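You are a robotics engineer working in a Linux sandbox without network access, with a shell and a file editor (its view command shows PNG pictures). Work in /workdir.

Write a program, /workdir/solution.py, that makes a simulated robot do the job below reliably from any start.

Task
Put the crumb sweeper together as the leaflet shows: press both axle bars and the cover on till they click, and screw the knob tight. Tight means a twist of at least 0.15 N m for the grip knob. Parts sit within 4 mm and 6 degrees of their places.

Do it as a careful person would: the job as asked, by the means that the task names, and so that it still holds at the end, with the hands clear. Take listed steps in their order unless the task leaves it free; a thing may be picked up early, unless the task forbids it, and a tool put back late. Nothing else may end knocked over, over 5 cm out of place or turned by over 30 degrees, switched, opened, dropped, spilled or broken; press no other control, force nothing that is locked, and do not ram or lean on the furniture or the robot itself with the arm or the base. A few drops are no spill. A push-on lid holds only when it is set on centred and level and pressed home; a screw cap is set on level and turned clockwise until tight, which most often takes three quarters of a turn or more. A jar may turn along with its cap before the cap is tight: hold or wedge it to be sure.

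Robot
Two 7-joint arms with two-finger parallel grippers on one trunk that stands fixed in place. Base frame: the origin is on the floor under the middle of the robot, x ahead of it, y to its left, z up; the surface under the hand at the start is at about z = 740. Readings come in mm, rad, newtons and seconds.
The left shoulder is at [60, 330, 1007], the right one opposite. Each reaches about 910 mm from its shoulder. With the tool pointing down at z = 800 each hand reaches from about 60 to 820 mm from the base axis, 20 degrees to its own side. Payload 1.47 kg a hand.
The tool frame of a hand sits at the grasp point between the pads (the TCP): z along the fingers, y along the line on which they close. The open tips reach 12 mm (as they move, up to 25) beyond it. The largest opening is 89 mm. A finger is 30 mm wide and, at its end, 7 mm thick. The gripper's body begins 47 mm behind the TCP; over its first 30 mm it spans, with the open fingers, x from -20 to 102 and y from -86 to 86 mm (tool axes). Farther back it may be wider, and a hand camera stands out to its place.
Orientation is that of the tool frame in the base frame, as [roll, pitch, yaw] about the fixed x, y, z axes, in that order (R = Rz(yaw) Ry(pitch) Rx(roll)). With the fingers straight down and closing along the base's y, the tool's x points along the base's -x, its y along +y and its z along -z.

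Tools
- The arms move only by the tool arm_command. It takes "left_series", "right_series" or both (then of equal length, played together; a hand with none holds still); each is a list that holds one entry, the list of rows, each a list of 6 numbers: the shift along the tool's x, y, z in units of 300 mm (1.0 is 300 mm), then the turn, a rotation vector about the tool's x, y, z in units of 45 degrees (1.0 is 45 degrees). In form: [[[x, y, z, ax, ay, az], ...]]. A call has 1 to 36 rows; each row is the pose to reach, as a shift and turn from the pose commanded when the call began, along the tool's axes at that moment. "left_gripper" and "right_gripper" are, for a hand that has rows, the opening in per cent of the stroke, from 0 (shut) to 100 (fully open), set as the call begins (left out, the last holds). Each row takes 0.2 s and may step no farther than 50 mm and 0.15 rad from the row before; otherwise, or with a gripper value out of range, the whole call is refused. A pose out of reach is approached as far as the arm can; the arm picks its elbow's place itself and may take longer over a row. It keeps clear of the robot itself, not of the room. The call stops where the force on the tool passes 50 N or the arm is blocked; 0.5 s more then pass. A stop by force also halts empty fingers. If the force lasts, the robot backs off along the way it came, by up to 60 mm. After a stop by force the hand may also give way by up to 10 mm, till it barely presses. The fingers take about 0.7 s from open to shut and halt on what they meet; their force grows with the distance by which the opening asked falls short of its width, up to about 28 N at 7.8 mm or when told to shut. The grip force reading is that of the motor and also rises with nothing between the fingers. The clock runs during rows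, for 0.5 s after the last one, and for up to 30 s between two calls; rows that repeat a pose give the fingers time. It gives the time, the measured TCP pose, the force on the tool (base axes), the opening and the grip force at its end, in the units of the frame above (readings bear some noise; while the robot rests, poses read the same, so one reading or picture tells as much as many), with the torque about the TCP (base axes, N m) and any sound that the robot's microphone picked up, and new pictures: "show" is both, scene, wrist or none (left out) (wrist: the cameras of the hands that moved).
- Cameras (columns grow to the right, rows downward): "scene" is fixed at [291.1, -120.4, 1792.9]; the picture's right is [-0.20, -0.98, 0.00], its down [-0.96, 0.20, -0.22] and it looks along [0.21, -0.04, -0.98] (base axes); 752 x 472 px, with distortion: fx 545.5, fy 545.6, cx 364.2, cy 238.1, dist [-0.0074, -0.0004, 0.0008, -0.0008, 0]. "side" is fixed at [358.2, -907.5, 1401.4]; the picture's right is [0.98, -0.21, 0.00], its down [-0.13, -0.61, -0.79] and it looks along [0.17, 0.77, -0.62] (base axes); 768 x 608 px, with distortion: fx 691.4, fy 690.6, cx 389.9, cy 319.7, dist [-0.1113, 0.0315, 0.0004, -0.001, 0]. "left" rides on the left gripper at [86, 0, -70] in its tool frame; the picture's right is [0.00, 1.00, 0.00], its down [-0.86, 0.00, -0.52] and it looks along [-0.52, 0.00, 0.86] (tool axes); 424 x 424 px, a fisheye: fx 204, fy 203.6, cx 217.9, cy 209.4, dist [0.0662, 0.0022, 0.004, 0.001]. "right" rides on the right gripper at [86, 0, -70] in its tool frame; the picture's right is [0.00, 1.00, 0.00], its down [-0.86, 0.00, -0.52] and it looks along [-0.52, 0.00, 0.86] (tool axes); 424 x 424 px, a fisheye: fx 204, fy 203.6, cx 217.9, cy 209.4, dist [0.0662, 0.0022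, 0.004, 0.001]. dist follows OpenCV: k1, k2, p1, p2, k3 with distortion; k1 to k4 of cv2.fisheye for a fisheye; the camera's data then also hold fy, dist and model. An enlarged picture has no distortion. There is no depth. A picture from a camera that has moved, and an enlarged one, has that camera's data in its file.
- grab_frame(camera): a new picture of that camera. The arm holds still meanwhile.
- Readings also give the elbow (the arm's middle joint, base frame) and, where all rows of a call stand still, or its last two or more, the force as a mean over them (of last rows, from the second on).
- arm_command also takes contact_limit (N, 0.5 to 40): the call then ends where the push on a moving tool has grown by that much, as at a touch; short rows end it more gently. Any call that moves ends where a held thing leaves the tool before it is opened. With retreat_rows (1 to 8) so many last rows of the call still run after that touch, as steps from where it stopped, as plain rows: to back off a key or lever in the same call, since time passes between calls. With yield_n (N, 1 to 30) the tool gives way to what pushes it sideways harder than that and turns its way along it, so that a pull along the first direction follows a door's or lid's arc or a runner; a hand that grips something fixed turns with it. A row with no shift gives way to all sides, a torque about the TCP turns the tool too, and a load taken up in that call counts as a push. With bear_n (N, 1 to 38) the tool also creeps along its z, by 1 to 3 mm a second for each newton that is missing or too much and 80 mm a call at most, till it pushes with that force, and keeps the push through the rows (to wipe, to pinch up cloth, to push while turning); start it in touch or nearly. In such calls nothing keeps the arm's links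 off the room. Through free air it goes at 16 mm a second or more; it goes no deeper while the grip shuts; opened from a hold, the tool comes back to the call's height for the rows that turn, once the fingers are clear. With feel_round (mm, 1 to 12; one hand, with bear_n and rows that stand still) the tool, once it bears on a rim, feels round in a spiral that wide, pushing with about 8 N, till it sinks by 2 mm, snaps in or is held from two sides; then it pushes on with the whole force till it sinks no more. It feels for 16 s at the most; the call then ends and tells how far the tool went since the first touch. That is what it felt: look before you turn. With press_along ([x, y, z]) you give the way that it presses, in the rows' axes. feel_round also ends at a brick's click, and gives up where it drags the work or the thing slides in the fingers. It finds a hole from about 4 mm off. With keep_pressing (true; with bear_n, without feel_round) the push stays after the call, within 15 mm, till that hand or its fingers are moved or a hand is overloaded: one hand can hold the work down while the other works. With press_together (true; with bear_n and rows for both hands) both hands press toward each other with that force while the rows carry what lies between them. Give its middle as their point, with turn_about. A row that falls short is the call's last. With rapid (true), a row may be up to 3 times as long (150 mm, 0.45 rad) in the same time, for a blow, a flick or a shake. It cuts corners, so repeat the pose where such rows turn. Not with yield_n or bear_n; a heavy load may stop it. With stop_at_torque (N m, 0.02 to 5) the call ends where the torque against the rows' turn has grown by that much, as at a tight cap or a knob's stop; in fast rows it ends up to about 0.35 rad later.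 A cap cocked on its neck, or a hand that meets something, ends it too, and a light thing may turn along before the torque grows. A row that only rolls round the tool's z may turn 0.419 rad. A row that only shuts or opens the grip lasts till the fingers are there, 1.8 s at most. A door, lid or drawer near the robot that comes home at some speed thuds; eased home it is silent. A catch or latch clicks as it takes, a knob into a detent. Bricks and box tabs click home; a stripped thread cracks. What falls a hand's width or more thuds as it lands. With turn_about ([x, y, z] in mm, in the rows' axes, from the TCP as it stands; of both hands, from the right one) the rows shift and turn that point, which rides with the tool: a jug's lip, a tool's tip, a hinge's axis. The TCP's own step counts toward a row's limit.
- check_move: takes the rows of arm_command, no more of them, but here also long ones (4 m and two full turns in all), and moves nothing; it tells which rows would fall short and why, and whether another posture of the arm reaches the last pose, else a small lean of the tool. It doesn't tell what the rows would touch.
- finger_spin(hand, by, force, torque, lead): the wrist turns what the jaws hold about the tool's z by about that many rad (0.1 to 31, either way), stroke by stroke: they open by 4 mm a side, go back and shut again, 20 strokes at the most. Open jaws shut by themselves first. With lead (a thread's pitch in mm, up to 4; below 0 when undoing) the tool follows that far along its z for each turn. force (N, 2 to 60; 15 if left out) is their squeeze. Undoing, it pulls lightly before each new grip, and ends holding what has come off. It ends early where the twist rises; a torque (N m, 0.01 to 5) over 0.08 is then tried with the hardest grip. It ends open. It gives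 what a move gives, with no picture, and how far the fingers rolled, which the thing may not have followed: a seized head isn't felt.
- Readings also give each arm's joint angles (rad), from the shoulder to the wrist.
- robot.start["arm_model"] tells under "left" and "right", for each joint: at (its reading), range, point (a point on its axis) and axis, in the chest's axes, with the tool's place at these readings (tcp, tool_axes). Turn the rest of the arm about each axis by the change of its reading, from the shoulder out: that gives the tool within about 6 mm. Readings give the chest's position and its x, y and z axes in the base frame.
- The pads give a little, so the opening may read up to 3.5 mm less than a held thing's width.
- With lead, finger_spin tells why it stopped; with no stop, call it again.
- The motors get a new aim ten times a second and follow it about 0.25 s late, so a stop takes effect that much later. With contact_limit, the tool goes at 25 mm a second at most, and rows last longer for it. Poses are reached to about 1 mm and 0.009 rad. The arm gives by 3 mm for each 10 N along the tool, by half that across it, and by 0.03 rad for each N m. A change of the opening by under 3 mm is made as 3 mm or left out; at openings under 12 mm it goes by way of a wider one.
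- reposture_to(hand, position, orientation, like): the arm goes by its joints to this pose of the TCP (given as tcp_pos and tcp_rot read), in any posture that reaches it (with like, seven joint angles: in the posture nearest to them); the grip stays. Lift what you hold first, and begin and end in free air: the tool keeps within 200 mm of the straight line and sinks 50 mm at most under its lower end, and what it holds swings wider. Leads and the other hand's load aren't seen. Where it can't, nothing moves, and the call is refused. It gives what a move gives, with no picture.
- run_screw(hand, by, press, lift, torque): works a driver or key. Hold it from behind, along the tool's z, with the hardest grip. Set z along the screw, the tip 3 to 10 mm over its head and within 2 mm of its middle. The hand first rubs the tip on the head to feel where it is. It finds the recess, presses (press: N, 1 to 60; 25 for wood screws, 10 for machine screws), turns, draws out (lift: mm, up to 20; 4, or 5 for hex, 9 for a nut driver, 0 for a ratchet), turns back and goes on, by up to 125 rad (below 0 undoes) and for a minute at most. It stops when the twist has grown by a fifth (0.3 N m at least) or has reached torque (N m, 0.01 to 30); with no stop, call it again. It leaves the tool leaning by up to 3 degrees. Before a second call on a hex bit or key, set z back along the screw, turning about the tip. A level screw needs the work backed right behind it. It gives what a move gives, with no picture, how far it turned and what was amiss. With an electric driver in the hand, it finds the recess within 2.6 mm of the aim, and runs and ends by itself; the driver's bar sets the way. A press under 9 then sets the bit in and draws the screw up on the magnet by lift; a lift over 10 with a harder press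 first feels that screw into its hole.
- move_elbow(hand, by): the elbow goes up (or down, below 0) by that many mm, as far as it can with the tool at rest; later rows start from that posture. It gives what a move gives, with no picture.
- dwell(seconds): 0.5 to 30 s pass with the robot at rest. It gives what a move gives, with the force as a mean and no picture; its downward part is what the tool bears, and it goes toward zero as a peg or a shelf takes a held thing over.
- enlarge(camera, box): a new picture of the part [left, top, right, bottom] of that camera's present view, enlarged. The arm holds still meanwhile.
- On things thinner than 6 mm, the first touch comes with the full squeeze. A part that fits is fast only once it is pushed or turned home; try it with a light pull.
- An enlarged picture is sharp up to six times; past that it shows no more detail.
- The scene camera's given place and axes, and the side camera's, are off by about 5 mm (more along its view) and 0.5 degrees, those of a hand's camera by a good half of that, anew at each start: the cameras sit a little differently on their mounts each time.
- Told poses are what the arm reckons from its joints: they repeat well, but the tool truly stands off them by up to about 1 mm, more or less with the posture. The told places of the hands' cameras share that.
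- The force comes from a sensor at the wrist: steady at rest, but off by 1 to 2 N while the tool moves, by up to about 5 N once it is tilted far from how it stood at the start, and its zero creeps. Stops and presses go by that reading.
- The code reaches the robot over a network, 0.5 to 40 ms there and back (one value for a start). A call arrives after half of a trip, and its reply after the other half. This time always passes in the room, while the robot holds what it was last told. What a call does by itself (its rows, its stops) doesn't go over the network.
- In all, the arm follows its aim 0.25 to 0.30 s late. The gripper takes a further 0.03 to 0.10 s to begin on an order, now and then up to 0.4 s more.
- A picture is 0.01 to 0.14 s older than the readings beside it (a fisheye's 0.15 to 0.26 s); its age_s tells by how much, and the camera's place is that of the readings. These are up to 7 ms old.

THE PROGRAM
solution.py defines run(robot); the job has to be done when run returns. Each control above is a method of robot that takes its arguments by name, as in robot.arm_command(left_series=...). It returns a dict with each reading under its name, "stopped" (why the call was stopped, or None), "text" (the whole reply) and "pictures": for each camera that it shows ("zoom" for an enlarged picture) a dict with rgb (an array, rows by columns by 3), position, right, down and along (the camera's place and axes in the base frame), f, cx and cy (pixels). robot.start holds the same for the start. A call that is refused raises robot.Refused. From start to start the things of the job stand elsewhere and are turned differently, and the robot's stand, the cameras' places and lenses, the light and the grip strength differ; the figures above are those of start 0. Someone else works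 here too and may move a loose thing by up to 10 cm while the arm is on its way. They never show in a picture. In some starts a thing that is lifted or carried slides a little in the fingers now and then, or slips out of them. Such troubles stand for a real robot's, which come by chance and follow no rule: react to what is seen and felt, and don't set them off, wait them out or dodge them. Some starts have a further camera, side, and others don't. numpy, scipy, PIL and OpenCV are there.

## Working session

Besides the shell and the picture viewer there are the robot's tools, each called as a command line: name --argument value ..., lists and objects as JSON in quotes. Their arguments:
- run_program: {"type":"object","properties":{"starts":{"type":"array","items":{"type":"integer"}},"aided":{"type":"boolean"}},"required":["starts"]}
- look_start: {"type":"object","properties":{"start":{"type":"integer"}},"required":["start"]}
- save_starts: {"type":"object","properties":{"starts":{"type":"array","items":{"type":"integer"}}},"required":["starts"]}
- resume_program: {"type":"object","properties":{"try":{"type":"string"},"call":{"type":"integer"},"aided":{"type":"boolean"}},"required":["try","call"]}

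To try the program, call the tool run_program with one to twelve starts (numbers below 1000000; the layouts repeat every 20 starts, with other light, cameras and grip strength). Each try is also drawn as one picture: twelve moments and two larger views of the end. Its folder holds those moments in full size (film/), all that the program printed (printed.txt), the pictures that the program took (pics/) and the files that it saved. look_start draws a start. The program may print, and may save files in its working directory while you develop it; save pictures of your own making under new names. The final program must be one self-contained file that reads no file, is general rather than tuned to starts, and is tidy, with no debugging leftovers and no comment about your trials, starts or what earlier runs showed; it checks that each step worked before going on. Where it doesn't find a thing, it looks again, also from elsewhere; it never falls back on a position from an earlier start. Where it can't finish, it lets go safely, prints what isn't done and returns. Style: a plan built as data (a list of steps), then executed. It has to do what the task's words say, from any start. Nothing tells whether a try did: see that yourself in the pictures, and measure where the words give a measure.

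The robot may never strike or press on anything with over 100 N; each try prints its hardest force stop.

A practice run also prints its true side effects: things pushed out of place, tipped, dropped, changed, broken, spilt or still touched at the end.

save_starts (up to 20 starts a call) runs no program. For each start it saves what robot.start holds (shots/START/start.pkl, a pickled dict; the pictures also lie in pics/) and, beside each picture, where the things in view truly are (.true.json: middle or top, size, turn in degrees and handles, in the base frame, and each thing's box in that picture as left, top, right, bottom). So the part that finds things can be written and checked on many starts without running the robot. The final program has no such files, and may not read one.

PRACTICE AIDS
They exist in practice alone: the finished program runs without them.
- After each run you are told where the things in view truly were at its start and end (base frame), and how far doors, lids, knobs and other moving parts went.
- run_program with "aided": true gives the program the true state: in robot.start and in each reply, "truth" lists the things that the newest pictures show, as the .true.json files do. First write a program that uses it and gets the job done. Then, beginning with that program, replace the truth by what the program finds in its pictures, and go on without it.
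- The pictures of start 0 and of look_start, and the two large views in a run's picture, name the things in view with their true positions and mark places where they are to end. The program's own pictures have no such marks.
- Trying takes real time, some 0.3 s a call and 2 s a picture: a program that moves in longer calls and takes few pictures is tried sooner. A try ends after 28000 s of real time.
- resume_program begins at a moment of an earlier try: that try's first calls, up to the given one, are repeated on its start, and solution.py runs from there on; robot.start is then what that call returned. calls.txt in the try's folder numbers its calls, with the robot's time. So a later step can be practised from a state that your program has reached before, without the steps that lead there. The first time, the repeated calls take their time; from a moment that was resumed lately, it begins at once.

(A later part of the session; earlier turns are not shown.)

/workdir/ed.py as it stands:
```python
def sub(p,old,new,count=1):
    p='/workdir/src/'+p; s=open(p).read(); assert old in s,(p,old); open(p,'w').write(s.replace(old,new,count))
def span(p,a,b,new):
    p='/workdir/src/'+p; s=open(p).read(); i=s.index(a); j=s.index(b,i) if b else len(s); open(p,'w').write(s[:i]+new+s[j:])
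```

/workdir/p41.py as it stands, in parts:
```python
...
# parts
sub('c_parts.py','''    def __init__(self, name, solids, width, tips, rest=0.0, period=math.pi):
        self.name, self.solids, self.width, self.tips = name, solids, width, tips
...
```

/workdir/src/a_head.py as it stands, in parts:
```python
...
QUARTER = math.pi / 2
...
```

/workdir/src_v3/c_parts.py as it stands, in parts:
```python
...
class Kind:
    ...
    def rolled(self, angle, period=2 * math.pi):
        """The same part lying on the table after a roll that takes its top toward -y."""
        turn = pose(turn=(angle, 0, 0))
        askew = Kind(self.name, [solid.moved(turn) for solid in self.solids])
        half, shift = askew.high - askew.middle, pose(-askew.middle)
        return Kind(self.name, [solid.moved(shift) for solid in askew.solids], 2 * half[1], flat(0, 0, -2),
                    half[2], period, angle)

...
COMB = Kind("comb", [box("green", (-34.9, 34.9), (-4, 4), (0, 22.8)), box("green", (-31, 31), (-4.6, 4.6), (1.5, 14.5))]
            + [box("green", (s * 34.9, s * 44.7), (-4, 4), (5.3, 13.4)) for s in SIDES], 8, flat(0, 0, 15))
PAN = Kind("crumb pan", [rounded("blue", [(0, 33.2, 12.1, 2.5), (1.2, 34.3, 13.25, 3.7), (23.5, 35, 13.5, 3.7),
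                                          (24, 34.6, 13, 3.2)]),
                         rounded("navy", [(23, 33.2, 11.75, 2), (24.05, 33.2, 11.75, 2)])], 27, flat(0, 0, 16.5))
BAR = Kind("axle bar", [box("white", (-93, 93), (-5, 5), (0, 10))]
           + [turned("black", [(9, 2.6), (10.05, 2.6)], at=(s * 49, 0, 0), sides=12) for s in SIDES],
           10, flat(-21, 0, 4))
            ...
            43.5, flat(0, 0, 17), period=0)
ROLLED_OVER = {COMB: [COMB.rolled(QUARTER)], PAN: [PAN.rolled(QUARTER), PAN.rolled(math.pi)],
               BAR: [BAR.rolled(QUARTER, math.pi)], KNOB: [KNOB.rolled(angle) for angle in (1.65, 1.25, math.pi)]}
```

```bash
cd /workdir && grep -n "STRAY\|DROPPED\|SETBACK\|== PICK\|PUSHED\|BEAR comb" runs/026_start5/log.txt | cut -c1-200 | head -50; cat m35.py; cat m36.py; cat dv.py
```

```text
6:== PICK wheel axle left lean 0
38:== PICK wheel axle right lean 0
55:DROPPED wheel axle by
56:SETBACK injected
69:STRAY wheel axle ('up', '[480.11 -129.78 749.01] yaw 90.43 tilt 0.00', 'room 5') truth ([480.0, -129.0, 749.0], 7)
75:PUSHED True
87:STRAY wheel axle ('up', '[480.38 -10.21 748.74] yaw -91.05 tilt 0.01', 'room 4') truth ([481.0, -10.0, 749.0], 0)
107:STRAY wheel axle None truth ([421.0, -40.0, 749.0], 0)
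115:STRAY wheel axle ('up', '[419.89 -39.59 748.74] yaw -134.90 tilt 0.01', 'room 50') truth ([421.0, -40.0, 749.0], 0)
116:== PICK wheel axle right lean 0
147:== PICK brush roller right lean 0
178:== PICK brush roller right lean 0
209:== PICK comb right lean 0
224:DROPPED comb tip
225:SETBACK injected
238:STRAY comb ('up', '[433.70 -37.37 750.83] yaw -148.21 tilt 0.01', 'room 39') truth ([435.0, -37.0, 751.0], 180)
239:== PICK comb right lean 0
262:      BEAR comb [0.40 -0.62 11.55] yaw -89.93 tilt 0.20 contact [31.32 -9.49]
271:      BEAR comb [0.34 0.01 5.49] yaw -90.04 tilt 0.17 contact [2.26 0.6 ]
279:== PICK crumb pan right lean 0
310:== PICK crumb pan left lean 0
325:DROPPED crumb pan on
326:SETBACK injected
339:STRAY crumb pan ('up', '[508.50 -74.72 776.57] yaw 155.81 tilt 16.42', 'room 0') truth ([509.0, -75.0, 777.0], 15)
356:STRAY crumb pan ('up', '[420.53 0.90 751.21] yaw -135.15 tilt 0.01', 'room 51') truth ([422.0, 1.0, 752.0], 0)
357:== PICK crumb pan right lean 0
388:== PICK axle bar right lean 0
403:DROPPED axle bar tip
404:SETBACK injected
417:STRAY axle bar ('up', '[515.82 148.48 745.01] yaw 101.61 tilt 0.01', 'room 21') truth ([515.0, 149.0, 745.0], 0)
418:== PICK axle bar left lean 0
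422:SETBACK the axle bar is not where it was
424:== PICK axle bar left lean 0
473:SETBACK the axle bar does not click
484:STRAY axle bar ('up', '[500.28 -147.38 764.17] yaw -90.27 tilt 1.34', 'room 0') truth ([501.0, -147.0, 765.0], 180)
501:STRAY axle bar ('up', '[440.32 0.15 744.18] yaw -90.10 tilt 0.01', 'room 50') truth ([441.0, 1.0, 745.0], 180)
511:== PICK axle bar right lean 0
526:== PICK axle bar right lean 0
552:STRAY axle bar ('rolled0', '[432.21 -50.74 744.11] yaw 44.99 tilt 0.01', 'room 42') truth ([433.0, -50.0, 745.0], 90)
562:== PICK axle bar right lean 0
588:STRAY axle bar ('up', '[430.95 -49.88 744.05] yaw -135.01 tilt 0.01', 'room 43') truth ([432.0, -49.0, 745.0], 0)
589:== PICK axle bar right lean 0
628:== PICK axle bar right lean 0
643:DROPPED axle bar tip
644:SETBACK injected
656:STRAY axle bar ('rolled0', '[430.54 7.34 744.00] yaw -135.34 tilt 0.01', 'room 83') truth ([432.0, 8.0, 745.0], 90)
666:== PICK axle bar right lean 0
690:STRAY axle bar ('up', '[449.50 30.84 744.00] yaw -135.76 tilt 0.02', 'room 86') truth ([451.0, 31.0, 745.0], 0)
691:== PICK axle bar right lean 0
738:== PICK cover right lean 0
# replay the stray sightings of earlier runs
from dv import *
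import re
KINDS={k.name:k for k in (AXLE,ROLLER,COMB,PAN,BAR,COVER,KNOB)}
class FH:
    held=None
def job(a):
    d,ln,kname,n1,n2,line=a
    P=[pickle.load(open(f'{d}/c{n:03d}.pkl','rb')) for n in (n1,n2)]
    b=Bench.__new__(Bench); p=P[1]; kind=KINDS[kname]
    b.loose=[Thing(KINDS[k],T) for k,T in p['loose']]; b.build([Thing(KINDS[k],T) for k,T in p['fitted']]); b.chassis=p['chassis']
    h=FH(); h.table_z=p['table_z']; b.active=h
    views=[View(q,q['tcp']@q['mount'],[(finger_solids(q['open'],'unknown'),q['tcp'])]) for q in P]
    O=P[0]['tcp']@inverse(flat(-40,60,-120)); spot=flat(*O[:2,3],750,yaw_of(O))
    if kind is not COVER:
        for v in views: measure_neighbours(b,h,v,spot)
    t0=time.time(); t=size_up(b,kind,views,spot)
    tr=eval(line.split('truth ')[1]); old=line.split(kname)[1].split('truth')[0]
    if tr is None: return None
    c=t and carry(t.pose,t.kind.middle)
    m=re.search(r"'(\w+)', '\[([-\d. ]+)\]",old); oe=m and norm(np.array(m.group(2).split(),float)-tr[0])
    tilt=t and math.degrees(math.acos(np.clip((t.pose@pose(turn=(t.kind.roll,0,0)))[2,2],-1,1)))
    e=t and norm(c-tr[0])
    bad=t is None or e>3.5 or (kind not in(AXLE,ROLLER) and abs((tilt if kind is not BAR else 90-abs(90-tilt))-(tr[1] if kind is not BAR else 90-abs(90-tr[1])))>15)
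    return bad,f"{d[5:]}:{ln} {kname} new {t and round(e,1)} tilt {t and round(tilt)} | old {oe and round(oe,1)} {m and m.group(1)} | truth {tr} {time.time()-t0:.0f}s"
jobs=[]
for d in sorted(glob.glob('runs/021_*')+glob.glob('runs/023_*')+glob.glob('runs/019_*')+glob.glob('runs/018_*')):
    pics=[]
    for i,l in enumerate(open(d+'/log.txt')):
        m=re.match(r'#(\d+) pic \w+ look<look_round',l)
        if m: pics.append(int(m.group(1)))
        if l.startswith('STRAY') and not ('knob' in l and i>980 and 'start3' in d and '021' in d): jobs.append((d,i+1,next(k for k in KINDS if k in l[:22]),pics[-2],pics[-1],l))
if __name__=='__main__':
    import multiprocessing as mp
    cv2.setNumThreads(1); n=b=0
    with mp.Pool(2) as pool:
        for r in pool.imap(job,jobs):
            if r:
                n+=1; b+=r[0]
                if r[0] or 'old None' in r[1] or float(r[1].split('old ')[1].split()[0])>3.5: print('BAD ' if r[0] else 'ok  ',r[1],flush=True)
    print(n,b)
import m35, dv, sys
from m35 import *
G=dv.Guess
def g(score,support,thing):
    print('   %.0f %.2f roll %.2f'%(score,support,thing.kind.roll),ps(thing.pose)); return G(score,support,thing)
dv.Guess=g
for j in jobs:
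    if f'{j[0][5:]}:{j[1]}' in sys.argv: print(job(j))
# development helpers
import glob,pickle,json,sys,time
for f in sorted(glob.glob('/workdir/src/*.py')):
    exec(compile(open(f).read(),f,'exec'))
np.set_printoptions(precision=2,suppress=True,linewidth=170)
def loadpic(path):
    if path.endswith('.pkl'): return pickle.load(open(path,'rb'))
    p=json.load(open(path[:-4]+'.json')); p['rgb']=cv2.imread(path)[...,::-1].copy(); return p
def draw(view,fits,s=2,gain=1.4,label=''):
    im=cv2.resize(np.clip(view.rgb[...,::-1]*float(gain),0,255).astype(np.uint8),None,fx=s,fy=s,interpolation=cv2.INTER_CUBIC)
    for f in fits:
        if f is None or f.points is None: continue
        px=view.project(carry(f.pose,f.points)); m=((px-f.targets)*f.across).sum(1)
        for p,e,w in zip(px,m,f.weights):
            col=(0,255,0) if (w>0 and abs(e)<1) else ((0,200,255) if w>0 else (0,0,255))
            cv2.circle(im,tuple(np.round(((p+.5)*s-.5)*16).astype(int)),12,col,-1,cv2.LINE_AA,4)
    cv2.putText(im,label,(4,14),0,0.5,(0,255,255))
    return im
def tile(ims,cols,out):
    h=max(i.shape[0] for i in ims); w=max(i.shape[1] for i in ims)
    W=np.zeros((h*((len(ims)+cols-1)//cols),w*cols,3),np.uint8)
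    for k,i in enumerate(ims): W[(k//cols)*h:(k//cols)*h+i.shape[0],(k%cols)*w:(k%cols)*w+i.shape[1]]=i
    cv2.imwrite(out,W)
def ps(T): return '[%.2f %.2f %.2f] yaw %.2f tilt %.2f'%(*T[:3,3],math.degrees(yaw_of(T)),math.degrees(math.acos(min(1,abs(T[2,2])))))

NAMES={'wheel axle':AXLE,'brush roller':ROLLER,'brush comb':COMB,'crumb pan':PAN,'axle bar':BAR,'sweeper cover':COVER,'grip knob':KNOB,'sweeper chassis':CHASSIS}
def truepose(t):
    k=NAMES[t['name']]; return k,flat(*t['centre'][:2],740+k.rest,math.radians(t['yaw']+(90 if k in(AXLE,ROLLER,COMB,PAN) else 0)))
def allthings(s):
    out={}
    for c in ('scene','side','left','right'):
        try: L=json.load(open(f'/workdir/shots/{s}/pics/000_{c}.true.json'))['things']
        except FileNotFoundError: continue
        for t in L: out[(t['name'],tuple(t['centre']))]=t
    return list(out.values())
```

```bash
cd /workdir && sed -n 225,278p runs/026_start5/log.txt | cut -c1-200; python3 m31.py 026_start5:238; cat m31.py
```

```text
SETBACK injected
#153 284s rise<free_hand<run r [395.80 3.50 874.90] yaw 45.09 tilt 60.19 F [-0.4 -0.1 -0.4] T [-0.04 -0.08  0.05] o 32.8 q7 1.00
#154 290s travel<park<use r [378.40 -520.20 999.00] yaw -60.22 tilt 0.24 F [-0.2  0.3 -0.3] T [-0.04 -0.02  0.01] o 32.8 q7 0.58
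#155 291s rise<park<use r [379.50 -520.10 997.90] yaw -60.22 tilt 0.24 F [-0.1  0.  -0.2] T [ 0.   -0.01  0.  ] o 32.8 q7 0.58
#156 294s park<use<overviews r [379.70 -520.50 1000.20] yaw -60.10 tilt 0.24 F [-0.1  0.2  0.1] T [-0.03 -0.01  0.01] o 32.8 q7 0.92
#157 pic scene overviews<find_stray<recover
#158 pic side overviews<find_stray<recover
#159 298s travel<approach<look_round r [438.60 -108.20 869.60] yaw 31.68 tilt 0.34 F [-0.1  0.1  0.1] T [-0.01 -0.02  0.  ] o 40.0 q7 -0.08
#160 pic right look<look_round<find_stray
      fit measure_sweeper [538.96 -147.91 739.28] yaw 89.73 tilt 0.04 sup 0.69 n 588
#161 301s travel<approach<look_round r [375.70 -5.80 870.10] yaw 31.57 tilt 0.17 F [-0.4  0.6  0. ] T [-0.08 -0.06 -0.01] o 40.0 q7 0.17
#162 pic right look<look_round<find_stray
      fit measure_sweeper [538.92 -148.14 739.47] yaw 89.76 tilt 0.05 sup 0.83 n 221
STRAY comb ('up', '[433.70 -37.37 750.83] yaw -148.21 tilt 0.01', 'room 39') truth ([435.0, -37.0, 751.0], 180)
== PICK comb right lean 0
#163 307s travel<approach<pick r [433.90 -37.40 828.90] yaw 31.57 tilt 0.19 F [0.  0.2 0.2] T [-0.02  0.    0.  ] o 26.0 q7 -0.09
#164 pic right look<sight<pick
      fit fit_on_table [432.18 -37.46 739.48] yaw 31.68 tilt 0.00 sup 0.92 n 175
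#165 308s pick<pick<fetch r [431.90 -37.90 795.00] yaw 31.57 tilt 0.19 F [-0.6  0.  -0.2] T [ 0.01 -0.09  0.  ] o 26.0 q7 -0.16
#166 pic right look<sight<pick
      fit fit_on_table [432.19 -38.10 739.49] yaw 31.68 tilt 0.00 sup 0.55 n 208
#167 309s pick<pick<fetch r [432.20 -37.90 790.80] yaw 31.51 tilt 0.19 F [-0.3  0.1  0.3] T [-0.01 -0.04  0.  ] o 26.0 q7 -0.17
#168 310s lower<grasp<pick r [432.40 -37.80 779.30] yaw 31.57 tilt 0.19 F [ 0.   0.4 -0.1] T [-0.04  0.01  0.  ] o 26.0 q7 -0.19
#169 312s grip<grasp<pick r [432.40 -37.80 779.30] yaw 31.57 tilt 0.19 F [ 0.   0.4 -0.1] T [-0.04  0.01  0.  ] o 8.1 q7 -0.19
#170 313s grasp<pick<pick r [432.20 -38.00 799.00] yaw 31.57 tilt 0.19 F [-0.2  0.2 -0.4] T [-0.03 -0.03  0.  ] o 8.1 q7 -0.16
#171 316s travel<convey<put_in r [539.20 -147.90 827.10] yaw -0.23 tilt 0.30 F [0.  0.3 0.2] T [-0.05  0.    0.  ] o 8.1 q7 0.03
#172 pic right look<measure<put_in
      fit measure_held [-0.19 -0.22 1.24] yaw -0.12 tilt 0.17 sup 0.69 n 61
      fit measure_sweeper [539.46 -146.98 739.58] yaw 89.66 tilt 0.14 sup 0.85 n 840
#173 317s put_in<lay_in<run r [539.40 -146.50 826.00] yaw -0.11 tilt 0.30 F [-0.2  0.3 -0.1] T [-0.04 -0.03  0.  ] o 8.1 q7 0.03
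#174 319s put_in<lay_in<run r [539.70 -147.20 801.70] yaw -0.23 tilt 0.30 F [-0.1  0.4 -0.2] T [-0.06 -0.01  0.  ] o 8.1 q7 0.01
#175 pic right look<measure<put_in
      fit measure_held [-0.16 -0.21 1.45] yaw -0.07 tilt 0.17 sup 0.79 n 78
      fit measure_sweeper [539.41 -147.22 739.50] yaw 89.69 tilt 0.14 sup 0.72 n 948
#176 320s settle<put_in<lay_in r [539.80 -147.10 801.80] yaw -0.11 tilt 0.30 F [-0.1  0.4 -0.3] T [-0.05 -0.01  0.  ] o 8.1 q7 0.01
#177 322s lower<put_in<lay_in r [539.80 -146.80 790.00] yaw -0.23 tilt 0.19 F [-0.1 -0.2  0.9] T [ 0.03 -0.1   0.  ] o 8.1 q7 -0.01 STOP row 7 (
#178 324s bear<put_in<lay_in r [540.10 -146.70 789.70] yaw -0.17 tilt 0.15 F [-1.4 -0.7  5.6] T [-0.03 -0.21 -0.02] o 8.1 q7 -0.01
      BEAR comb [0.40 -0.62 11.55] yaw -89.93 tilt 0.20 contact [31.32 -9.49]
#179 325s rise<put_in<lay_in r [539.40 -146.70 802.10] yaw -0.11 tilt 0.41 F [ 0.  -0.1 -0.5] T [0.03 0.   0.  ] o 8.1 q7 0.00
#180 326s put_in<lay_in<run r [538.50 -146.80 801.80] yaw -0.11 tilt 0.30 F [ 0.   0.  -0.3] T [0.02 0.01 0.  ] o 8.1 q7 0.00
#181 pic right look<measure<put_in
      fit measure_held [-0.11 -0.29 1.36] yaw -0.09 tilt 0.17 sup 0.56 n 79
      fit measure_sweeper [539.53 -146.77 739.56] yaw 89.79 tilt 0.12 sup 0.70 n 965
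#182 327s settle<put_in<lay_in r [538.40 -146.70 801.70] yaw -0.11 tilt 0.30 F [ 0.1  0.  -0.3] T [0.01 0.01 0.  ] o 8.1 q7 0.00
#183 330s lower<put_in<lay_in r [539.00 -146.40 783.80] yaw -0.11 tilt 0.30 F [-0.2  0.4  0.4] T [-0.02 -0.07  0.  ] o 8.1 q7 -0.03 STOP row 9 (
#184 331s bear<put_in<lay_in r [539.70 -146.20 783.80] yaw -0.17 tilt 0.15 F [-0.1  0.   3.9] T [-0.03 -0.08  0.01] o 8.1 q7 -0.03
      BEAR comb [0.34 0.01 5.49] yaw -90.04 tilt 0.17 contact [2.26 0.6 ]
#185 332s rise<release<lay_in r [539.50 -146.00 785.20] yaw -0.06 tilt 0.30 F [-0.3  0.1 -0.3] T [-0.02 -0.04  0.  ] o 8.1 q7 -0.02
#186 334s grip<release<lay_in r [539.90 -146.20 786.60] yaw -0.06 tilt 0.19 F [-1.3  0.1  2.7] T [-0.02 -0.06  0.  ] o 14.0 q7 -0.02
#187 335s rise<release<lay_in r [539.20 -146.80 821.00] yaw -0.06 tilt 0.30 F [-0.4  0.3 -0.3] T [-0.04 -0.06  0.  ] o 14.4 q7 0.02
#188 pic right look<lay_in<run
      fit measure_sweeper [540.32 -146.17 739.61] yaw 89.81 tilt 0.16 sup 0.83 n 868
      fit lay_in [-0.15 -0.72 6.49] yaw 89.87 tilt 0.03 sup 0.85 n 185
      AGREE 1.00
exec(open('dv.py').read())
def crop(run,n,xyz,half=60,s=4):
    p=loadpic(f'runs/{run}/c{n:03d}.pkl'); v=View(p,p['tcp']@p['mount']); c=v.project(np.array(xyz,float)).astype(int)
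    im=cv2.getRectSubPix(v.rgb[...,::-1].copy(),(2*half,2*half),tuple(map(float,c)))
    im=cv2.resize(np.clip(im*1.3,0,255).astype(np.uint8),None,fx=s,fy=s,interpolation=cv2.INTER_CUBIC); cv2.putText(im,f'{run} {n}',(4,14),0,0.5,(0,255,255)); return im
import re
def around(run,line,half=60,s=3):
    L=open(f'runs/{run}/log.txt').read().split('\n'); xyz=[float(v) for v in re.search(r"'\[(.*?)\]",L[line-1]).group(1).split()]
    ns=[int(l.split()[0][1:]) for l in L[:line] if ' pic ' in l][-2:]
    return [crop(run,n,xyz,half,s) for n in ns]
if __name__=='__main__':
    ims=[]
    for a in sys.argv[1:]:
        r,l=a.split(':'); ims+=around(r,int(l))
    tile(ims,4,'v/a.png')
```

View /workdir/v/a.png

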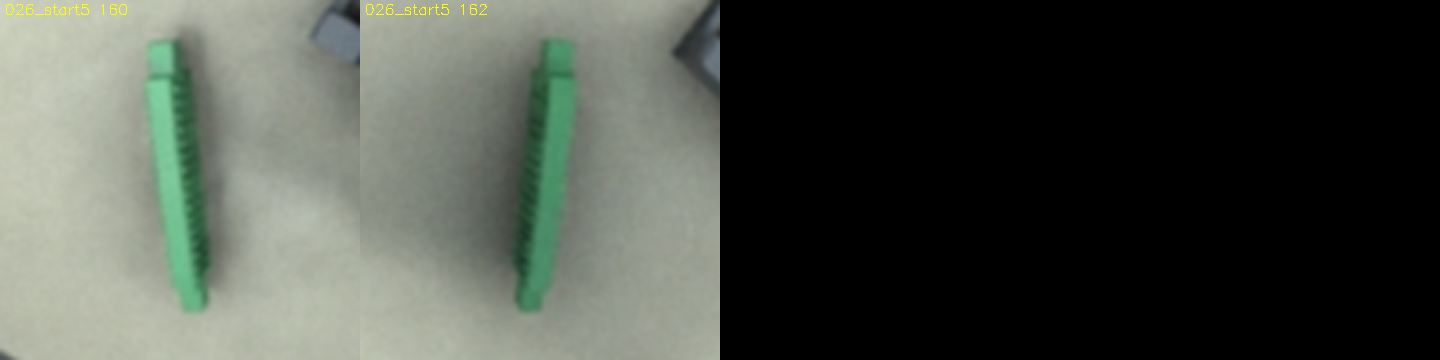

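```bash
cd /workdir && grep -n "STRAY comb" runs/*/log.txt | cut -c1-200; python3 - <<'E'
from ed import *
sub('c_parts.py','''ROLLED_OVER = {COMB: [COMB.rolled(QUARTER)], PAN: [PAN.rolled(QUARTER), PAN.rolled(math.pi)],
               BAR''','''ROLLED_OVER = {COMB: [COMB.rolled(QUARTER), COMB.rolled(math.pi, math.pi)],
               PAN: [PAN.rolled(QUARTER), PAN.rolled(math.pi)],
               BAR''')
E
sed -i "s#glob.glob('runs/018_\*')#glob.glob('runs/018_*')+glob.glob('runs/026_*')#" m35.py
python3 m36.py $(grep -n "STRAY comb" runs/0{18,19,21,23,26}*/log.txt | sed 's#runs/##; s#/log.txt##' | cut -d: -f1,2)
```

```text
runs/019_start1/log.txt:335:STRAY comb ('rolled0', '[424.30 115.62 744.41] yaw -33.44 tilt 0.01', 'free') truth ([424.0, 115.0, 744.0], 90)
runs/019_start1/log.txt:367:STRAY comb ('up', '[480.64 301.00 751.24] yaw 134.77 tilt 0.01', 'free') truth ([481.0, 301.0, 751.0], 0)
runs/019_start6/log.txt:337:STRAY comb ('rolled0', '[529.62 34.02 744.86] yaw -49.86 tilt 0.01', 'free') truth ([529.0, 34.0, 744.0], 90)
runs/019_start6/log.txt:369:STRAY comb ('up', '[521.40 301.33 751.71] yaw 89.72 tilt 0.02', 'free') truth ([521.0, 302.0, 751.0], 0)
runs/019_start8/log.txt:335:STRAY comb ('up', '[398.56 62.99 751.79] yaw -136.73 tilt 0.01', 'free') truth ([399.0, 63.0, 751.0], 0)
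runs/021_start3/log.txt:326:STRAY comb ('up', '[531.78 23.99 749.60] yaw 157.42 tilt 2.29', 'room 1') truth ([532.0, 25.0, 751.0], 0)
runs/021_start3/log.txt:342:STRAY comb ('up', '[421.43 70.36 750.80] yaw 157.34 tilt 1.10', 'room 3') truth ([421.0, 71.0, 751.0], 0)
runs/021_start3/log.txt:359:STRAY comb ('up', '[520.47 99.97 751.85] yaw 135.00 tilt 0.02', 'room 51') truth ([520.0, 100.0, 751.0], 0)
runs/023_start11/log.txt:304:STRAY comb ('up', '[465.06 -153.22 750.12] yaw 178.51 tilt 1.00', 'room 0') truth ([466.0, -153.0, 751.0], 0)
runs/023_start11/log.txt:320:STRAY comb ('up', '[524.46 -153.44 751.91] yaw 179.95 tilt 0.54', 'room 0') truth ([525.0, -154.0, 751.0], 0)
runs/023_start11/log.txt:337:STRAY comb ('up', '[615.03 -152.95 751.32] yaw -179.96 tilt 0.85', 'room 0') truth ([615.0, -153.0, 751.0], 0)
runs/023_start11/log.txt:354:STRAY comb ('up', '[459.37 0.37 751.31] yaw 45.10 tilt 0.01', 'room 51') truth ([460.0, 0.0, 751.0], 0)
runs/023_start3/log.txt:263:STRAY comb ('up', '[581.40 4.45 750.11] yaw 156.93 tilt 1.21', 'room 3') truth ([582.0, 5.0, 751.0], 0)
runs/023_start3/log.txt:280:STRAY comb ('up', '[439.43 55.90 750.11] yaw 167.01 tilt 0.35', 'room 1') truth ([440.0, 56.0, 751.0], 0)
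runs/023_start3/log.txt:297:STRAY comb ('up', '[521.27 99.60 751.47] yaw 135.16 tilt 0.01', 'room 51') truth ([520.0, 99.0, 751.0], 0)
runs/026_start10/log.txt:351:STRAY comb ('rolled0', '[446.29 117.54 745.68] yaw 54.85 tilt 0.01', 'room 61') truth ([446.0, 117.0, 744.0], 90)
runs/026_start10/log.txt:383:STRAY comb ('up', '[501.40 119.23 752.53] yaw 44.86 tilt 0.01', 'room 68') truth ([501.0, 119.0, 751.0], 0)
runs/026_start5/log.txt:238:STRAY comb ('up', '[433.70 -37.37 750.83] yaw -148.21 tilt 0.01', 'room 39') truth ([435.0, -37.0, 751.0], 180)
   9 0.42 roll 0.00 [426.53 118.60 739.85] yaw 146.69 tilt 0.00
   177 0.77 roll 1.57 [424.29 115.56 744.42] yaw 146.52 tilt 0.00
   334 0.98 roll 1.57 [424.31 115.62 744.41] yaw -33.45 tilt 0.01
   24 0.45 roll 3.14 [423.59 114.21 751.28] yaw 146.59 tilt 0.01
   24 0.45 roll 3.14 [423.58 114.21 751.27] yaw -33.34 tilt 0.01
   -26 0.42 roll 0.00 [427.94 120.68 734.39] yaw 146.63 tilt 17.29
   213 0.80 roll 1.57 [423.97 115.23 743.14] yaw 146.05 tilt 1.87
   332 0.99 roll 1.57 [423.95 115.35 743.14] yaw -33.74 tilt 1.42
   292 0.94 roll 3.14 [424.00 115.22 742.89] yaw 146.13 tilt 87.61
   289 0.94 roll 3.14 [424.02 115.23 742.96] yaw -33.86 tilt 87.83
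   9 0.42 roll 0.00 [426.53 118.60 739.85] yaw 146.69 tilt 0.00
   181 0.78 roll 1.57 [424.30 115.55 744.42] yaw 146.50 tilt 0.00
   334 0.98 roll 1.57 [424.31 115.62 744.41] yaw -33.45 tilt 0.01
   24 0.45 roll 3.14 [423.64 114.19 751.27] yaw 146.67 tilt 0.01
   22 0.44 roll 3.14 [423.61 114.19 751.27] yaw -33.32 tilt 0.01
(False, '019_start1:335 comb new 0.8 tilt 90 | old 0.8 rolled0 | truth ([424.0, 115.0, 744.0], 90) 6s')
   379 0.98 roll 0.00 [480.65 301.01 739.84] yaw 134.76 tilt 0.01
   -115 0.29 roll 1.57 [486.45 292.23 744.46] yaw 136.93 tilt 0.00
   -74 0.37 roll 1.57 [478.38 298.73 744.49] yaw -46.06 tilt 0.00
   328 0.84 roll 3.14 [480.92 301.02 751.23] yaw 135.05 tilt 0.01
   330 0.84 roll 3.14 [480.92 301.03 751.23] yaw -44.94 tilt 0.01
   378 0.98 roll 0.00 [480.61 300.96 739.50] yaw 134.88 tilt 0.46
   -65 0.37 roll 1.57 [484.88 291.82 754.02] yaw 130.82 tilt 19.16
   273 0.77 roll 1.57 [480.62 300.62 749.74] yaw -44.51 tilt 89.77
   346 0.89 roll 3.14 [480.79 300.71 750.22] yaw 135.73 tilt 2.53
   357 0.91 roll 3.14 [480.77 300.72 750.24] yaw -44.36 tilt 2.39
   379 0.98 roll 0.00 [480.64 301.02 739.84] yaw 134.76 tilt 0.01
   -100 0.31 roll 1.57 [487.68 293.10 744.44] yaw 130.69 tilt 0.00
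   -75 0.37 roll 1.57 [478.37 298.72 744.49] yaw -46.06 tilt 0.00
   330 0.84 roll 3.14 [480.92 301.05 751.22] yaw 135.05 tilt 0.01
   324 0.83 roll 3.14 [480.92 301.04 751.23] yaw -44.94 tilt 0.01
(False, '019_start1:367 comb new 0.4 tilt 0 | old 0.4 up | truth ([481.0, 301.0, 751.0], 0) 5s')
   0 0.45 roll 0.00 [527.62 32.33 740.31] yaw 130.03 tilt 0.00
   168 0.79 roll 1.57 [529.61 34.09 744.88] yaw 130.00 tilt 0.00
   316 0.99 roll 1.57 [529.62 34.02 744.87] yaw -49.87 tilt 0.01
   -3 0.43 roll 3.14 [527.66 31.85 751.73] yaw 130.13 tilt 0.01
   -4 0.43 roll 3.14 [527.65 31.86 751.73] yaw -49.86 tilt 0.01
   9 0.42 roll 0.00 [530.74 35.23 733.61] yaw 129.72 tilt 3.04
   183 0.79 roll 1.57 [528.80 33.85 742.13] yaw 129.40 tilt 4.49
   324 0.98 roll 1.57 [528.87 33.93 742.36] yaw -50.20 tilt 1.63
   308 0.98 roll 3.14 [528.82 33.92 742.16] yaw 129.77 tilt 88.30
   322 0.98 roll 3.14 [528.81 33.92 742.17] yaw -50.25 tilt 88.43
   -19 0.36 roll 0.00 [529.90 33.85 740.31] yaw 129.22 tilt 0.00
   168 0.79 roll 1.57 [529.60 34.07 744.88] yaw 130.00 tilt 0.00
   316 0.99 roll 1.57 [529.61 34.03 744.86] yaw -49.86 tilt 0.01
   -2 0.43 roll 3.14 [527.65 31.85 751.73] yaw 130.13 tilt 0.01
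   -4 0.43 roll 3.14 [527.65 31.86 751.73] yaw -49.87 tilt 0.01
(False, '019_start6:337 comb new 1.1 tilt 90 | old 1.1 rolled0 | truth ([529.0, 34.0, 744.0], 90) 6s')
   380 1.00 roll 0.00 [521.40 301.32 740.31] yaw 89.72 tilt 0.01
   -78 0.37 roll 1.57 [524.01 301.43 744.92] yaw 89.65 tilt 0.01
   -61 0.38 roll 1.57 [518.59 301.47 744.92] yaw -91.16 tilt 0.00
   354 0.87 roll 3.14 [521.61 301.09 751.70] yaw 89.64 tilt 0.02
   351 0.86 roll 3.14 [521.61 301.10 751.70] yaw -90.34 tilt 0.02
   369 0.99 roll 0.00 [521.58 301.04 741.17] yaw 89.96 tilt 1.01
   13 0.52 roll 1.57 [522.76 301.23 749.44] yaw 88.93 tilt 39.66
   -77 0.45 roll 1.57 [515.65 301.53 747.74] yaw -90.97 tilt 20.84
   366 0.90 roll 3.14 [521.17 301.17 750.08] yaw 90.05 tilt 1.94
   367 0.90 roll 3.14 [521.20 301.19 750.20] yaw -89.90 tilt 2.05
   380 1.00 roll 0.00 [521.40 301.33 740.31] yaw 89.73 tilt 0.02
   -81 0.36 roll 1.57 [523.98 301.43 744.92] yaw 89.72 tilt 0.00
   -18 0.47 roll 1.57 [520.14 301.26 744.92] yaw -89.20 tilt 0.00
   350 0.86 roll 3.14 [521.61 301.08 751.70] yaw 89.65 tilt 0.02
   349 0.86 roll 3.14 [521.62 301.09 751.70] yaw -90.32 tilt 0.02
(False, '019_start6:369 comb new 1.1 tilt 0 | old 1.1 up | truth ([521.0, 302.0, 751.0], 0) 5s')
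   383 0.99 roll 0.00 [398.57 62.98 740.39] yaw -136.74 tilt 0.01
   -13 0.46 roll 1.57 [396.54 64.88 745.01] yaw -136.46 tilt 0.00
   -24 0.44 roll 1.57 [400.49 60.40 745.02] yaw 42.96 tilt 0.01
   352 0.85 roll 3.14 [398.61 63.28 751.78] yaw -136.65 tilt 0.01
   350 0.85 roll 3.14 [398.60 63.25 751.78] yaw 43.39 tilt 0.01
   379 0.98 roll 0.00 [398.61 62.43 739.29] yaw -137.02 tilt 1.20
   -47 0.44 roll 1.57 [396.36 64.96 747.27] yaw -138.43 tilt 20.31
   -63 0.37 roll 1.57 [398.13 59.40 745.19] yaw 52.05 tilt 17.66
   334 0.86 roll 3.14 [399.05 62.35 748.25] yaw -136.97 tilt 1.19
   358 0.88 roll 3.14 [399.00 62.41 748.48] yaw 43.13 tilt 1.04
   383 0.99 roll 0.00 [398.57 62.98 740.39] yaw -136.74 tilt 0.01
   -15 0.46 roll 1.57 [396.53 64.88 745.01] yaw -136.46 tilt 0.00
   -27 0.44 roll 1.57 [400.49 60.40 745.02] yaw 42.97 tilt 0.01
   352 0.85 roll 3.14 [398.61 63.29 751.78] yaw -136.65 tilt 0.01
   356 0.86 roll 3.14 [398.59 63.25 751.78] yaw 43.36 tilt 0.01
(False, '019_start8:335 comb new 0.9 tilt 0 | old 0.9 up | truth ([399.0, 63.0, 751.0], 0) 6s')
   366 0.98 roll 0.00 [532.38 24.57 740.52] yaw 158.20 tilt 0.00
   45 0.66 roll 1.57 [531.42 23.32 745.14] yaw 160.79 tilt 0.00
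   64 0.65 roll 1.57 [529.79 18.83 745.15] yaw -19.09 tilt 0.00
   315 0.85 roll 3.14 [532.84 24.70 751.92] yaw 158.13 tilt 0.01
   319 0.85 roll 3.14 [532.85 24.71 751.92] yaw -21.85 tilt 0.01
   357 0.98 roll 0.00 [531.43 24.22 738.31] yaw 157.41 tilt 2.31
   34 0.44 roll 1.57 [530.08 18.91 758.75] yaw 158.05 tilt 10.80
   69 0.70 roll 1.57 [530.91 20.54 754.19] yaw -25.53 tilt 29.75
   282 0.89 roll 3.14 [532.00 23.86 748.83] yaw 158.08 tilt 0.14
   287 0.89 roll 3.14 [532.07 23.99 749.26] yaw -21.66 tilt 0.67
(False, '021_start3:326 comb new 1.1 tilt 0 | old 1.7 up | truth ([532.0, 25.0, 751.0], 0) 4s')
   385 0.95 roll 0.00 [421.65 70.60 740.37] yaw 157.68 tilt 0.01
   -52 0.34 roll 1.57 [424.33 77.74 744.99] yaw 155.52 tilt 0.00
   -39 0.38 roll 1.57 [420.08 67.67 745.00] yaw -22.76 tilt 0.00
   338 0.83 roll 3.14 [422.24 70.51 751.77] yaw 157.65 tilt 0.01
   343 0.83 roll 3.14 [422.15 70.54 751.77] yaw -22.33 tilt 0.01
   358 0.94 roll 0.00 [421.33 70.54 739.45] yaw 157.35 tilt 1.05
   -34 0.45 roll 1.57 [422.11 72.58 746.90] yaw 155.87 tilt 16.15
   -40 0.43 roll 1.57 [419.68 66.35 748.65] yaw -23.11 tilt 23.03
   311 0.84 roll 3.14 [421.47 69.83 748.94] yaw 157.41 tilt 0.96
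   340 0.86 roll 3.14 [421.59 69.96 749.51] yaw -22.48 tilt 0.94
(False, '021_start3:342 comb new 1.1 tilt 0 | old 0.8 up | truth ([421.0, 71.0, 751.0], 0) 5s')
   385 0.98 roll 0.00 [520.49 99.96 740.45] yaw 135.00 tilt 0.02
   -30 0.45 roll 1.57 [521.21 101.02 745.07] yaw 134.12 tilt 0.00
   -63 0.39 roll 1.57 [517.99 97.86 745.08] yaw -45.49 tilt 0.00
   325 0.82 roll 3.14 [520.83 99.92 751.85] yaw 134.93 tilt 0.01
   329 0.83 roll 3.14 [520.82 99.91 751.84] yaw -45.02 tilt 0.01
   381 0.98 roll 0.00 [520.28 100.01 739.75] yaw 134.87 tilt 0.62
   -7 0.42 roll 1.57 [517.88 96.93 754.32] yaw 134.15 tilt 9.51
   34 0.57 roll 1.57 [519.39 98.83 750.39] yaw -45.32 tilt 41.92
   332 0.86 roll 3.14 [520.61 99.70 750.98] yaw 135.45 tilt 1.65
   334 0.86 roll 3.14 [520.64 99.72 751.09] yaw -44.56 tilt 1.59
   383 0.98 roll 0.00 [520.48 99.97 740.45] yaw 135.00 tilt 0.02
   -28 0.46 roll 1.57 [521.15 101.06 745.07] yaw 134.07 tilt 0.00
   -65 0.38 roll 1.57 [517.99 97.84 745.08] yaw -45.45 tilt 0.00
   323 0.82 roll 3.14 [520.80 99.92 751.85] yaw 134.97 tilt 0.01
   329 0.83 roll 3.14 [520.83 99.91 751.85] yaw -45.05 tilt 0.01
(False, '021_start3:359 comb new 1.0 tilt 0 | old 1.0 up | truth ([520.0, 100.0, 751.0], 0) 6s')
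   335 0.95 roll 0.00 [465.15 -153.00 739.48] yaw 178.80 tilt 0.01
   39 0.59 roll 1.57 [463.96 -159.83 744.07] yaw 179.27 tilt 0.00
   23 0.49 roll 1.57 [463.58 -159.72 744.08] yaw -0.99 tilt 0.00
   294 0.81 roll 3.14 [465.31 -152.82 750.85] yaw 178.80 tilt 0.01
   298 0.82 roll 3.14 [465.29 -152.80 750.85] yaw -1.06 tilt 0.01
   338 0.95 roll 0.00 [465.01 -153.04 738.89] yaw 178.55 tilt 0.85
   87 0.70 roll 1.57 [473.83 -156.86 752.48] yaw 176.63 tilt 19.32
   44 0.53 roll 1.57 [474.35 -157.41 752.15] yaw -5.13 tilt 13.41
   263 0.83 roll 3.14 [465.09 -153.57 748.80] yaw 179.11 tilt 1.30
   261 0.83 roll 3.14 [465.10 -153.56 748.77] yaw -0.82 tilt 1.42
(False, '023_start11:304 comb new 1.1 tilt 1 | old 1.3 up | truth ([466.0, -153.0, 751.0], 0) 5s')
   318 0.95 roll 0.00 [524.38 -153.70 739.85] yaw 179.72 tilt 0.00
   40 0.62 roll 1.57 [523.78 -160.87 744.44] yaw 179.99 tilt 0.00
   38 0.52 roll 1.57 [521.46 -160.63 744.45] yaw -1.17 tilt 0.00
   267 0.83 roll 3.14 [524.61 -153.50 751.22] yaw 179.62 tilt 0.01
   273 0.84 roll 3.14 [524.60 -153.48 751.22] yaw -0.38 tilt 0.01
   318 0.98 roll 0.00 [524.54 -153.38 740.52] yaw 179.90 tilt 0.47
   9 0.49 roll 1.57 [533.95 -156.79 755.26] yaw 176.30 tilt 17.85
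   -23 0.36 roll 1.57 [535.15 -161.50 756.72] yaw 2.46 tilt 23.17
   248 0.83 roll 3.14 [524.65 -153.57 750.96] yaw -179.86 tilt 1.82
   259 0.86 roll 3.14 [524.65 -153.53 751.03] yaw 0.10 tilt 1.96
(False, '023_start11:320 comb new 1.2 tilt 0 | old 1.2 up | truth ([525.0, -154.0, 751.0], 0) 4s')
   357 0.98 roll 0.00 [615.03 -152.98 739.99] yaw -179.82 tilt 0.01
   2 0.48 roll 1.57 [614.86 -153.90 744.57] yaw -178.02 tilt 0.00
   -24 0.43 roll 1.57 [614.88 -156.52 744.59] yaw -0.16 tilt 0.00
   322 0.87 roll 3.14 [615.17 -152.73 751.36] yaw -179.48 tilt 0.01
   316 0.86 roll 3.14 [615.18 -152.73 751.36] yaw 0.46 tilt 0.01
   355 0.98 roll 0.00 [614.93 -152.84 739.93] yaw -179.96 tilt 0.81
   -22 0.40 roll 1.57 [615.09 -156.84 753.77] yaw -179.90 tilt 7.45
   -17 0.45 roll 1.57 [615.02 -157.59 750.31] yaw 0.83 tilt 21.01
   311 0.86 roll 3.14 [615.16 -153.52 749.23] yaw -179.28 tilt 1.30
   308 0.85 roll 3.14 [615.15 -153.55 749.15] yaw 0.69 tilt 1.26
(False, '023_start11:337 comb new 0.4 tilt 0 | old 0.3 up | truth ([615.0, -153.0, 751.0], 0) 4s')
   382 0.98 roll 0.00 [459.37 0.37 739.91] yaw -134.89 tilt 0.01
   -46 0.39 roll 1.57 [460.06 -0.83 744.51] yaw -132.36 tilt 0.01
   -27 0.42 roll 1.57 [461.44 -2.10 744.52] yaw 44.34 tilt 0.01
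   365 0.87 roll 3.14 [459.39 0.65 751.30] yaw -134.68 tilt 0.01
   370 0.88 roll 3.14 [459.40 0.67 751.30] yaw 45.35 tilt 0.01
   376 0.97 roll 0.00 [459.38 0.13 739.30] yaw 44.90 tilt 0.59
   -55 0.37 roll 1.57 [458.28 -1.68 744.57] yaw 48.58 tilt 24.00
   201 0.72 roll 1.57 [462.55 -2.64 750.88] yaw -135.32 tilt 67.19
   344 0.89 roll 3.14 [459.91 -0.03 748.68] yaw 45.57 tilt 0.94
   340 0.88 roll 3.14 [459.93 -0.06 748.54] yaw -134.42 tilt 1.12
   382 0.98 roll 0.00 [459.37 0.37 739.91] yaw 45.10 tilt 0.01
   -27 0.42 roll 1.57 [461.38 -2.09 744.52] yaw 44.29 tilt 0.00
   -46 0.39 roll 1.57 [460.04 -0.80 744.51] yaw -132.38 tilt 0.01
   366 0.87 roll 3.14 [459.38 0.66 751.30] yaw 45.33 tilt 0.01
   367 0.88 roll 3.14 [459.39 0.66 751.29] yaw -134.66 tilt 0.01
(False, '023_start11:354 comb new 0.8 tilt 0 | old 0.8 up | truth ([460.0, 0.0, 751.0], 0) 5s')
   354 0.96 roll 0.00 [581.86 4.79 740.22] yaw 157.34 tilt 0.01
   32 0.57 roll 1.57 [581.23 5.58 744.86] yaw 157.03 tilt 0.01
   41 0.59 roll 1.57 [579.94 2.07 744.86] yaw -23.20 tilt 0.01
   337 0.86 roll 3.14 [582.10 4.87 751.63] yaw 157.26 tilt 0.01
   330 0.85 roll 3.14 [582.10 4.87 751.63] yaw -22.72 tilt 0.01
   314 0.92 roll 0.00 [581.26 4.62 738.78] yaw 156.96 tilt 1.07
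   35 0.54 roll 1.57 [579.64 2.32 758.16] yaw 155.68 tilt 10.36
   59 0.66 roll 1.57 [579.26 0.19 748.30] yaw -22.39 tilt 17.22
   252 0.83 roll 3.14 [581.57 4.17 749.10] yaw 157.50 tilt 1.04
   273 0.87 roll 3.14 [581.46 4.08 748.81] yaw -22.61 tilt 0.95
(False, '023_start3:263 comb new 0.7 tilt 0 | old 1.2 up | truth ([582.0, 5.0, 751.0], 0) 4s')
   381 0.98 roll 0.00 [439.69 56.24 739.95] yaw 167.16 tilt 0.01
   9 0.48 roll 1.57 [439.69 58.03 744.59] yaw 165.97 tilt 0.00
   5 0.48 roll 1.57 [438.54 53.28 744.59] yaw -13.61 tilt 0.00
   344 0.86 roll 3.14 [440.08 56.39 751.35] yaw 167.27 tilt 0.01
   338 0.84 roll 3.14 [440.00 56.41 751.35] yaw -12.72 tilt 0.01
   367 0.97 roll 0.00 [439.34 55.92 738.64] yaw 167.02 tilt 0.36
   -7 0.50 roll 1.57 [440.33 59.01 748.26] yaw 166.68 tilt 16.49
   15 0.57 roll 1.57 [438.39 50.79 748.13] yaw -12.44 tilt 20.05
   341 0.87 roll 3.14 [439.56 55.92 749.62] yaw 167.44 tilt 0.76
   343 0.87 roll 3.14 [439.74 56.07 750.22] yaw -12.51 tilt 1.03
(False, '023_start3:280 comb new 0.5 tilt 0 | old 1.1 up | truth ([440.0, 56.0, 751.0], 0) 4s')
   379 0.98 roll 0.00 [521.26 99.60 740.07] yaw 135.15 tilt 0.01
   -50 0.40 roll 1.57 [521.79 100.62 744.65] yaw 134.21 tilt 0.00
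   -4 0.46 roll 1.57 [516.86 95.40 744.66] yaw -41.92 tilt 0.00
   331 0.84 roll 3.14 [521.63 99.60 751.46] yaw 135.42 tilt 0.01
   326 0.83 roll 3.14 [521.60 99.61 751.46] yaw -44.59 tilt 0.01
   381 0.98 roll 0.00 [521.16 99.65 739.64] yaw 135.08 tilt 0.46
   -88 0.31 roll 1.57 [519.40 99.00 749.82] yaw 130.07 tilt 30.66
   -29 0.51 roll 1.57 [517.47 95.93 748.75] yaw -44.50 tilt 23.70
   325 0.84 roll 3.14 [521.35 99.51 750.76] yaw 135.46 tilt 0.78
   330 0.85 roll 3.14 [521.34 99.49 750.69] yaw -44.68 tilt 0.33
   377 0.98 roll 0.00 [521.26 99.61 740.07] yaw 135.16 tilt 0.01
   -52 0.39 roll 1.57 [521.78 100.63 744.66] yaw 134.23 tilt 0.00
   -3 0.47 roll 1.57 [516.87 95.47 744.67] yaw -41.97 tilt 0.00
   327 0.83 roll 3.14 [521.61 99.61 751.46] yaw 135.38 tilt 0.01
   328 0.84 roll 3.14 [521.62 99.60 751.46] yaw -44.58 tilt 0.01
(False, '023_start3:297 comb new 1.5 tilt 0 | old 1.5 up | truth ([520.0, 99.0, 751.0], 0) 6s')
   30 0.49 roll 0.00 [443.02 120.24 741.13] yaw 54.68 tilt 0.01
   317 0.99 roll 1.57 [446.29 117.54 745.68] yaw 54.85 tilt 0.01
   183 0.80 roll 1.57 [446.32 117.59 745.69] yaw -125.46 tilt 0.01
   65 0.53 roll 3.14 [448.19 116.34 752.55] yaw 54.53 tilt 0.00
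   68 0.54 roll 3.14 [448.19 116.33 752.55] yaw -125.51 tilt 0.00
   26 0.50 roll 0.00 [443.64 119.72 735.23] yaw -125.26 tilt 5.40
   198 0.82 roll 1.57 [446.53 117.08 744.05] yaw -125.33 tilt 0.96
   335 1.00 roll 1.57 [446.54 117.13 744.01] yaw 54.70 tilt 1.85
   249 0.91 roll 3.14 [446.65 117.04 743.85] yaw -125.40 tilt 78.97
   234 0.91 roll 3.14 [446.63 117.08 744.03] yaw 54.67 tilt 78.39
   38 0.50 roll 0.00 [442.99 120.24 741.13] yaw -125.33 tilt 0.01
   184 0.80 roll 1.57 [446.32 117.58 745.69] yaw -125.44 tilt 0.01
   316 0.99 roll 1.57 [446.28 117.54 745.68] yaw 54.85 tilt 0.01
   66 0.54 roll 3.14 [448.18 116.31 752.55] yaw -125.54 tilt 0.00
   67 0.54 roll 3.14 [448.20 116.35 752.55] yaw 54.54 tilt 0.00
(False, '026_start10:351 comb new 1.8 tilt 90 | old 1.8 rolled0 | truth ([446.0, 117.0, 744.0], 90) 5s')
   349 0.94 roll 0.00 [501.40 119.24 741.13] yaw -135.19 tilt 0.01
   -16 0.48 roll 1.57 [504.06 116.22 745.75] yaw -141.72 tilt 0.00
   -28 0.42 roll 1.57 [502.88 116.02 745.75] yaw 44.79 tilt 0.00
   361 0.89 roll 3.14 [501.54 119.61 752.51] yaw -135.18 tilt 0.02
   360 0.89 roll 3.14 [501.53 119.61 752.51] yaw 44.81 tilt 0.02
   349 0.95 roll 0.00 [501.62 119.62 741.76] yaw 45.36 tilt 2.07
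   -63 0.46 roll 1.57 [505.73 115.10 748.36] yaw 44.65 tilt 24.21
   27 0.61 roll 1.57 [500.41 120.84 749.83] yaw -136.68 tilt 35.83
   387 0.92 roll 3.14 [501.64 119.31 751.17] yaw 45.39 tilt 2.81
   384 0.92 roll 3.14 [501.62 119.42 751.54] yaw -134.53 tilt 2.94
   352 0.95 roll 0.00 [501.40 119.24 741.13] yaw 44.85 tilt 0.01
   -28 0.42 roll 1.57 [502.93 116.08 745.75] yaw 44.76 tilt 0.00
   -43 0.42 roll 1.57 [503.83 115.96 745.74] yaw -141.76 tilt 0.00
   362 0.89 roll 3.14 [501.56 119.63 752.51] yaw 44.80 tilt 0.02
   359 0.88 roll 3.14 [501.52 119.61 752.51] yaw -135.19 tilt 0.02
(True, '026_start10:383 comb new 1.7 tilt 180 | old 1.6 up | truth ([501.0, 119.0, 751.0], 0) 5s')
   318 0.86 roll 0.00 [433.72 -37.39 739.32] yaw -148.22 tilt 0.01
   -43 0.41 roll 1.57 [431.95 -35.22 743.95] yaw -147.94 tilt 0.00
   -42 0.40 roll 1.57 [436.02 -41.49 743.94] yaw 31.70 tilt 0.00
   420 0.96 roll 3.14 [433.71 -37.12 750.73] yaw -148.32 tilt 0.01
   421 0.97 roll 3.14 [433.73 -37.12 750.73] yaw 31.69 tilt 0.01
   308 0.90 roll 0.00 [433.95 -37.07 741.59] yaw -147.82 tilt 2.57
   62 0.68 roll 1.57 [432.51 -35.34 751.13] yaw -150.78 tilt 37.98
   306 0.80 roll 1.57 [433.63 -37.22 751.49] yaw 31.29 tilt 88.71
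   417 0.97 roll 3.14 [433.73 -37.00 751.28] yaw -148.25 tilt 1.11
   415 0.97 roll 3.14 [433.73 -37.03 751.20] yaw 31.76 tilt 1.06
   324 0.87 roll 0.00 [433.70 -37.39 739.32] yaw -148.21 tilt 0.01
   -50 0.39 roll 1.57 [431.97 -35.22 743.95] yaw -148.00 tilt 0.00
   -46 0.39 roll 1.57 [436.09 -41.54 743.94] yaw 31.74 tilt 0.00
   420 0.96 roll 3.14 [433.71 -37.11 750.73] yaw -148.32 tilt 0.01
   421 0.97 roll 3.14 [433.73 -37.10 750.73] yaw 31.67 tilt 0.01
(False, '026_start5:238 comb new 1.3 tilt 180 | old 1.4 up | truth ([435.0, -37.0, 751.0], 180) 6s')
```

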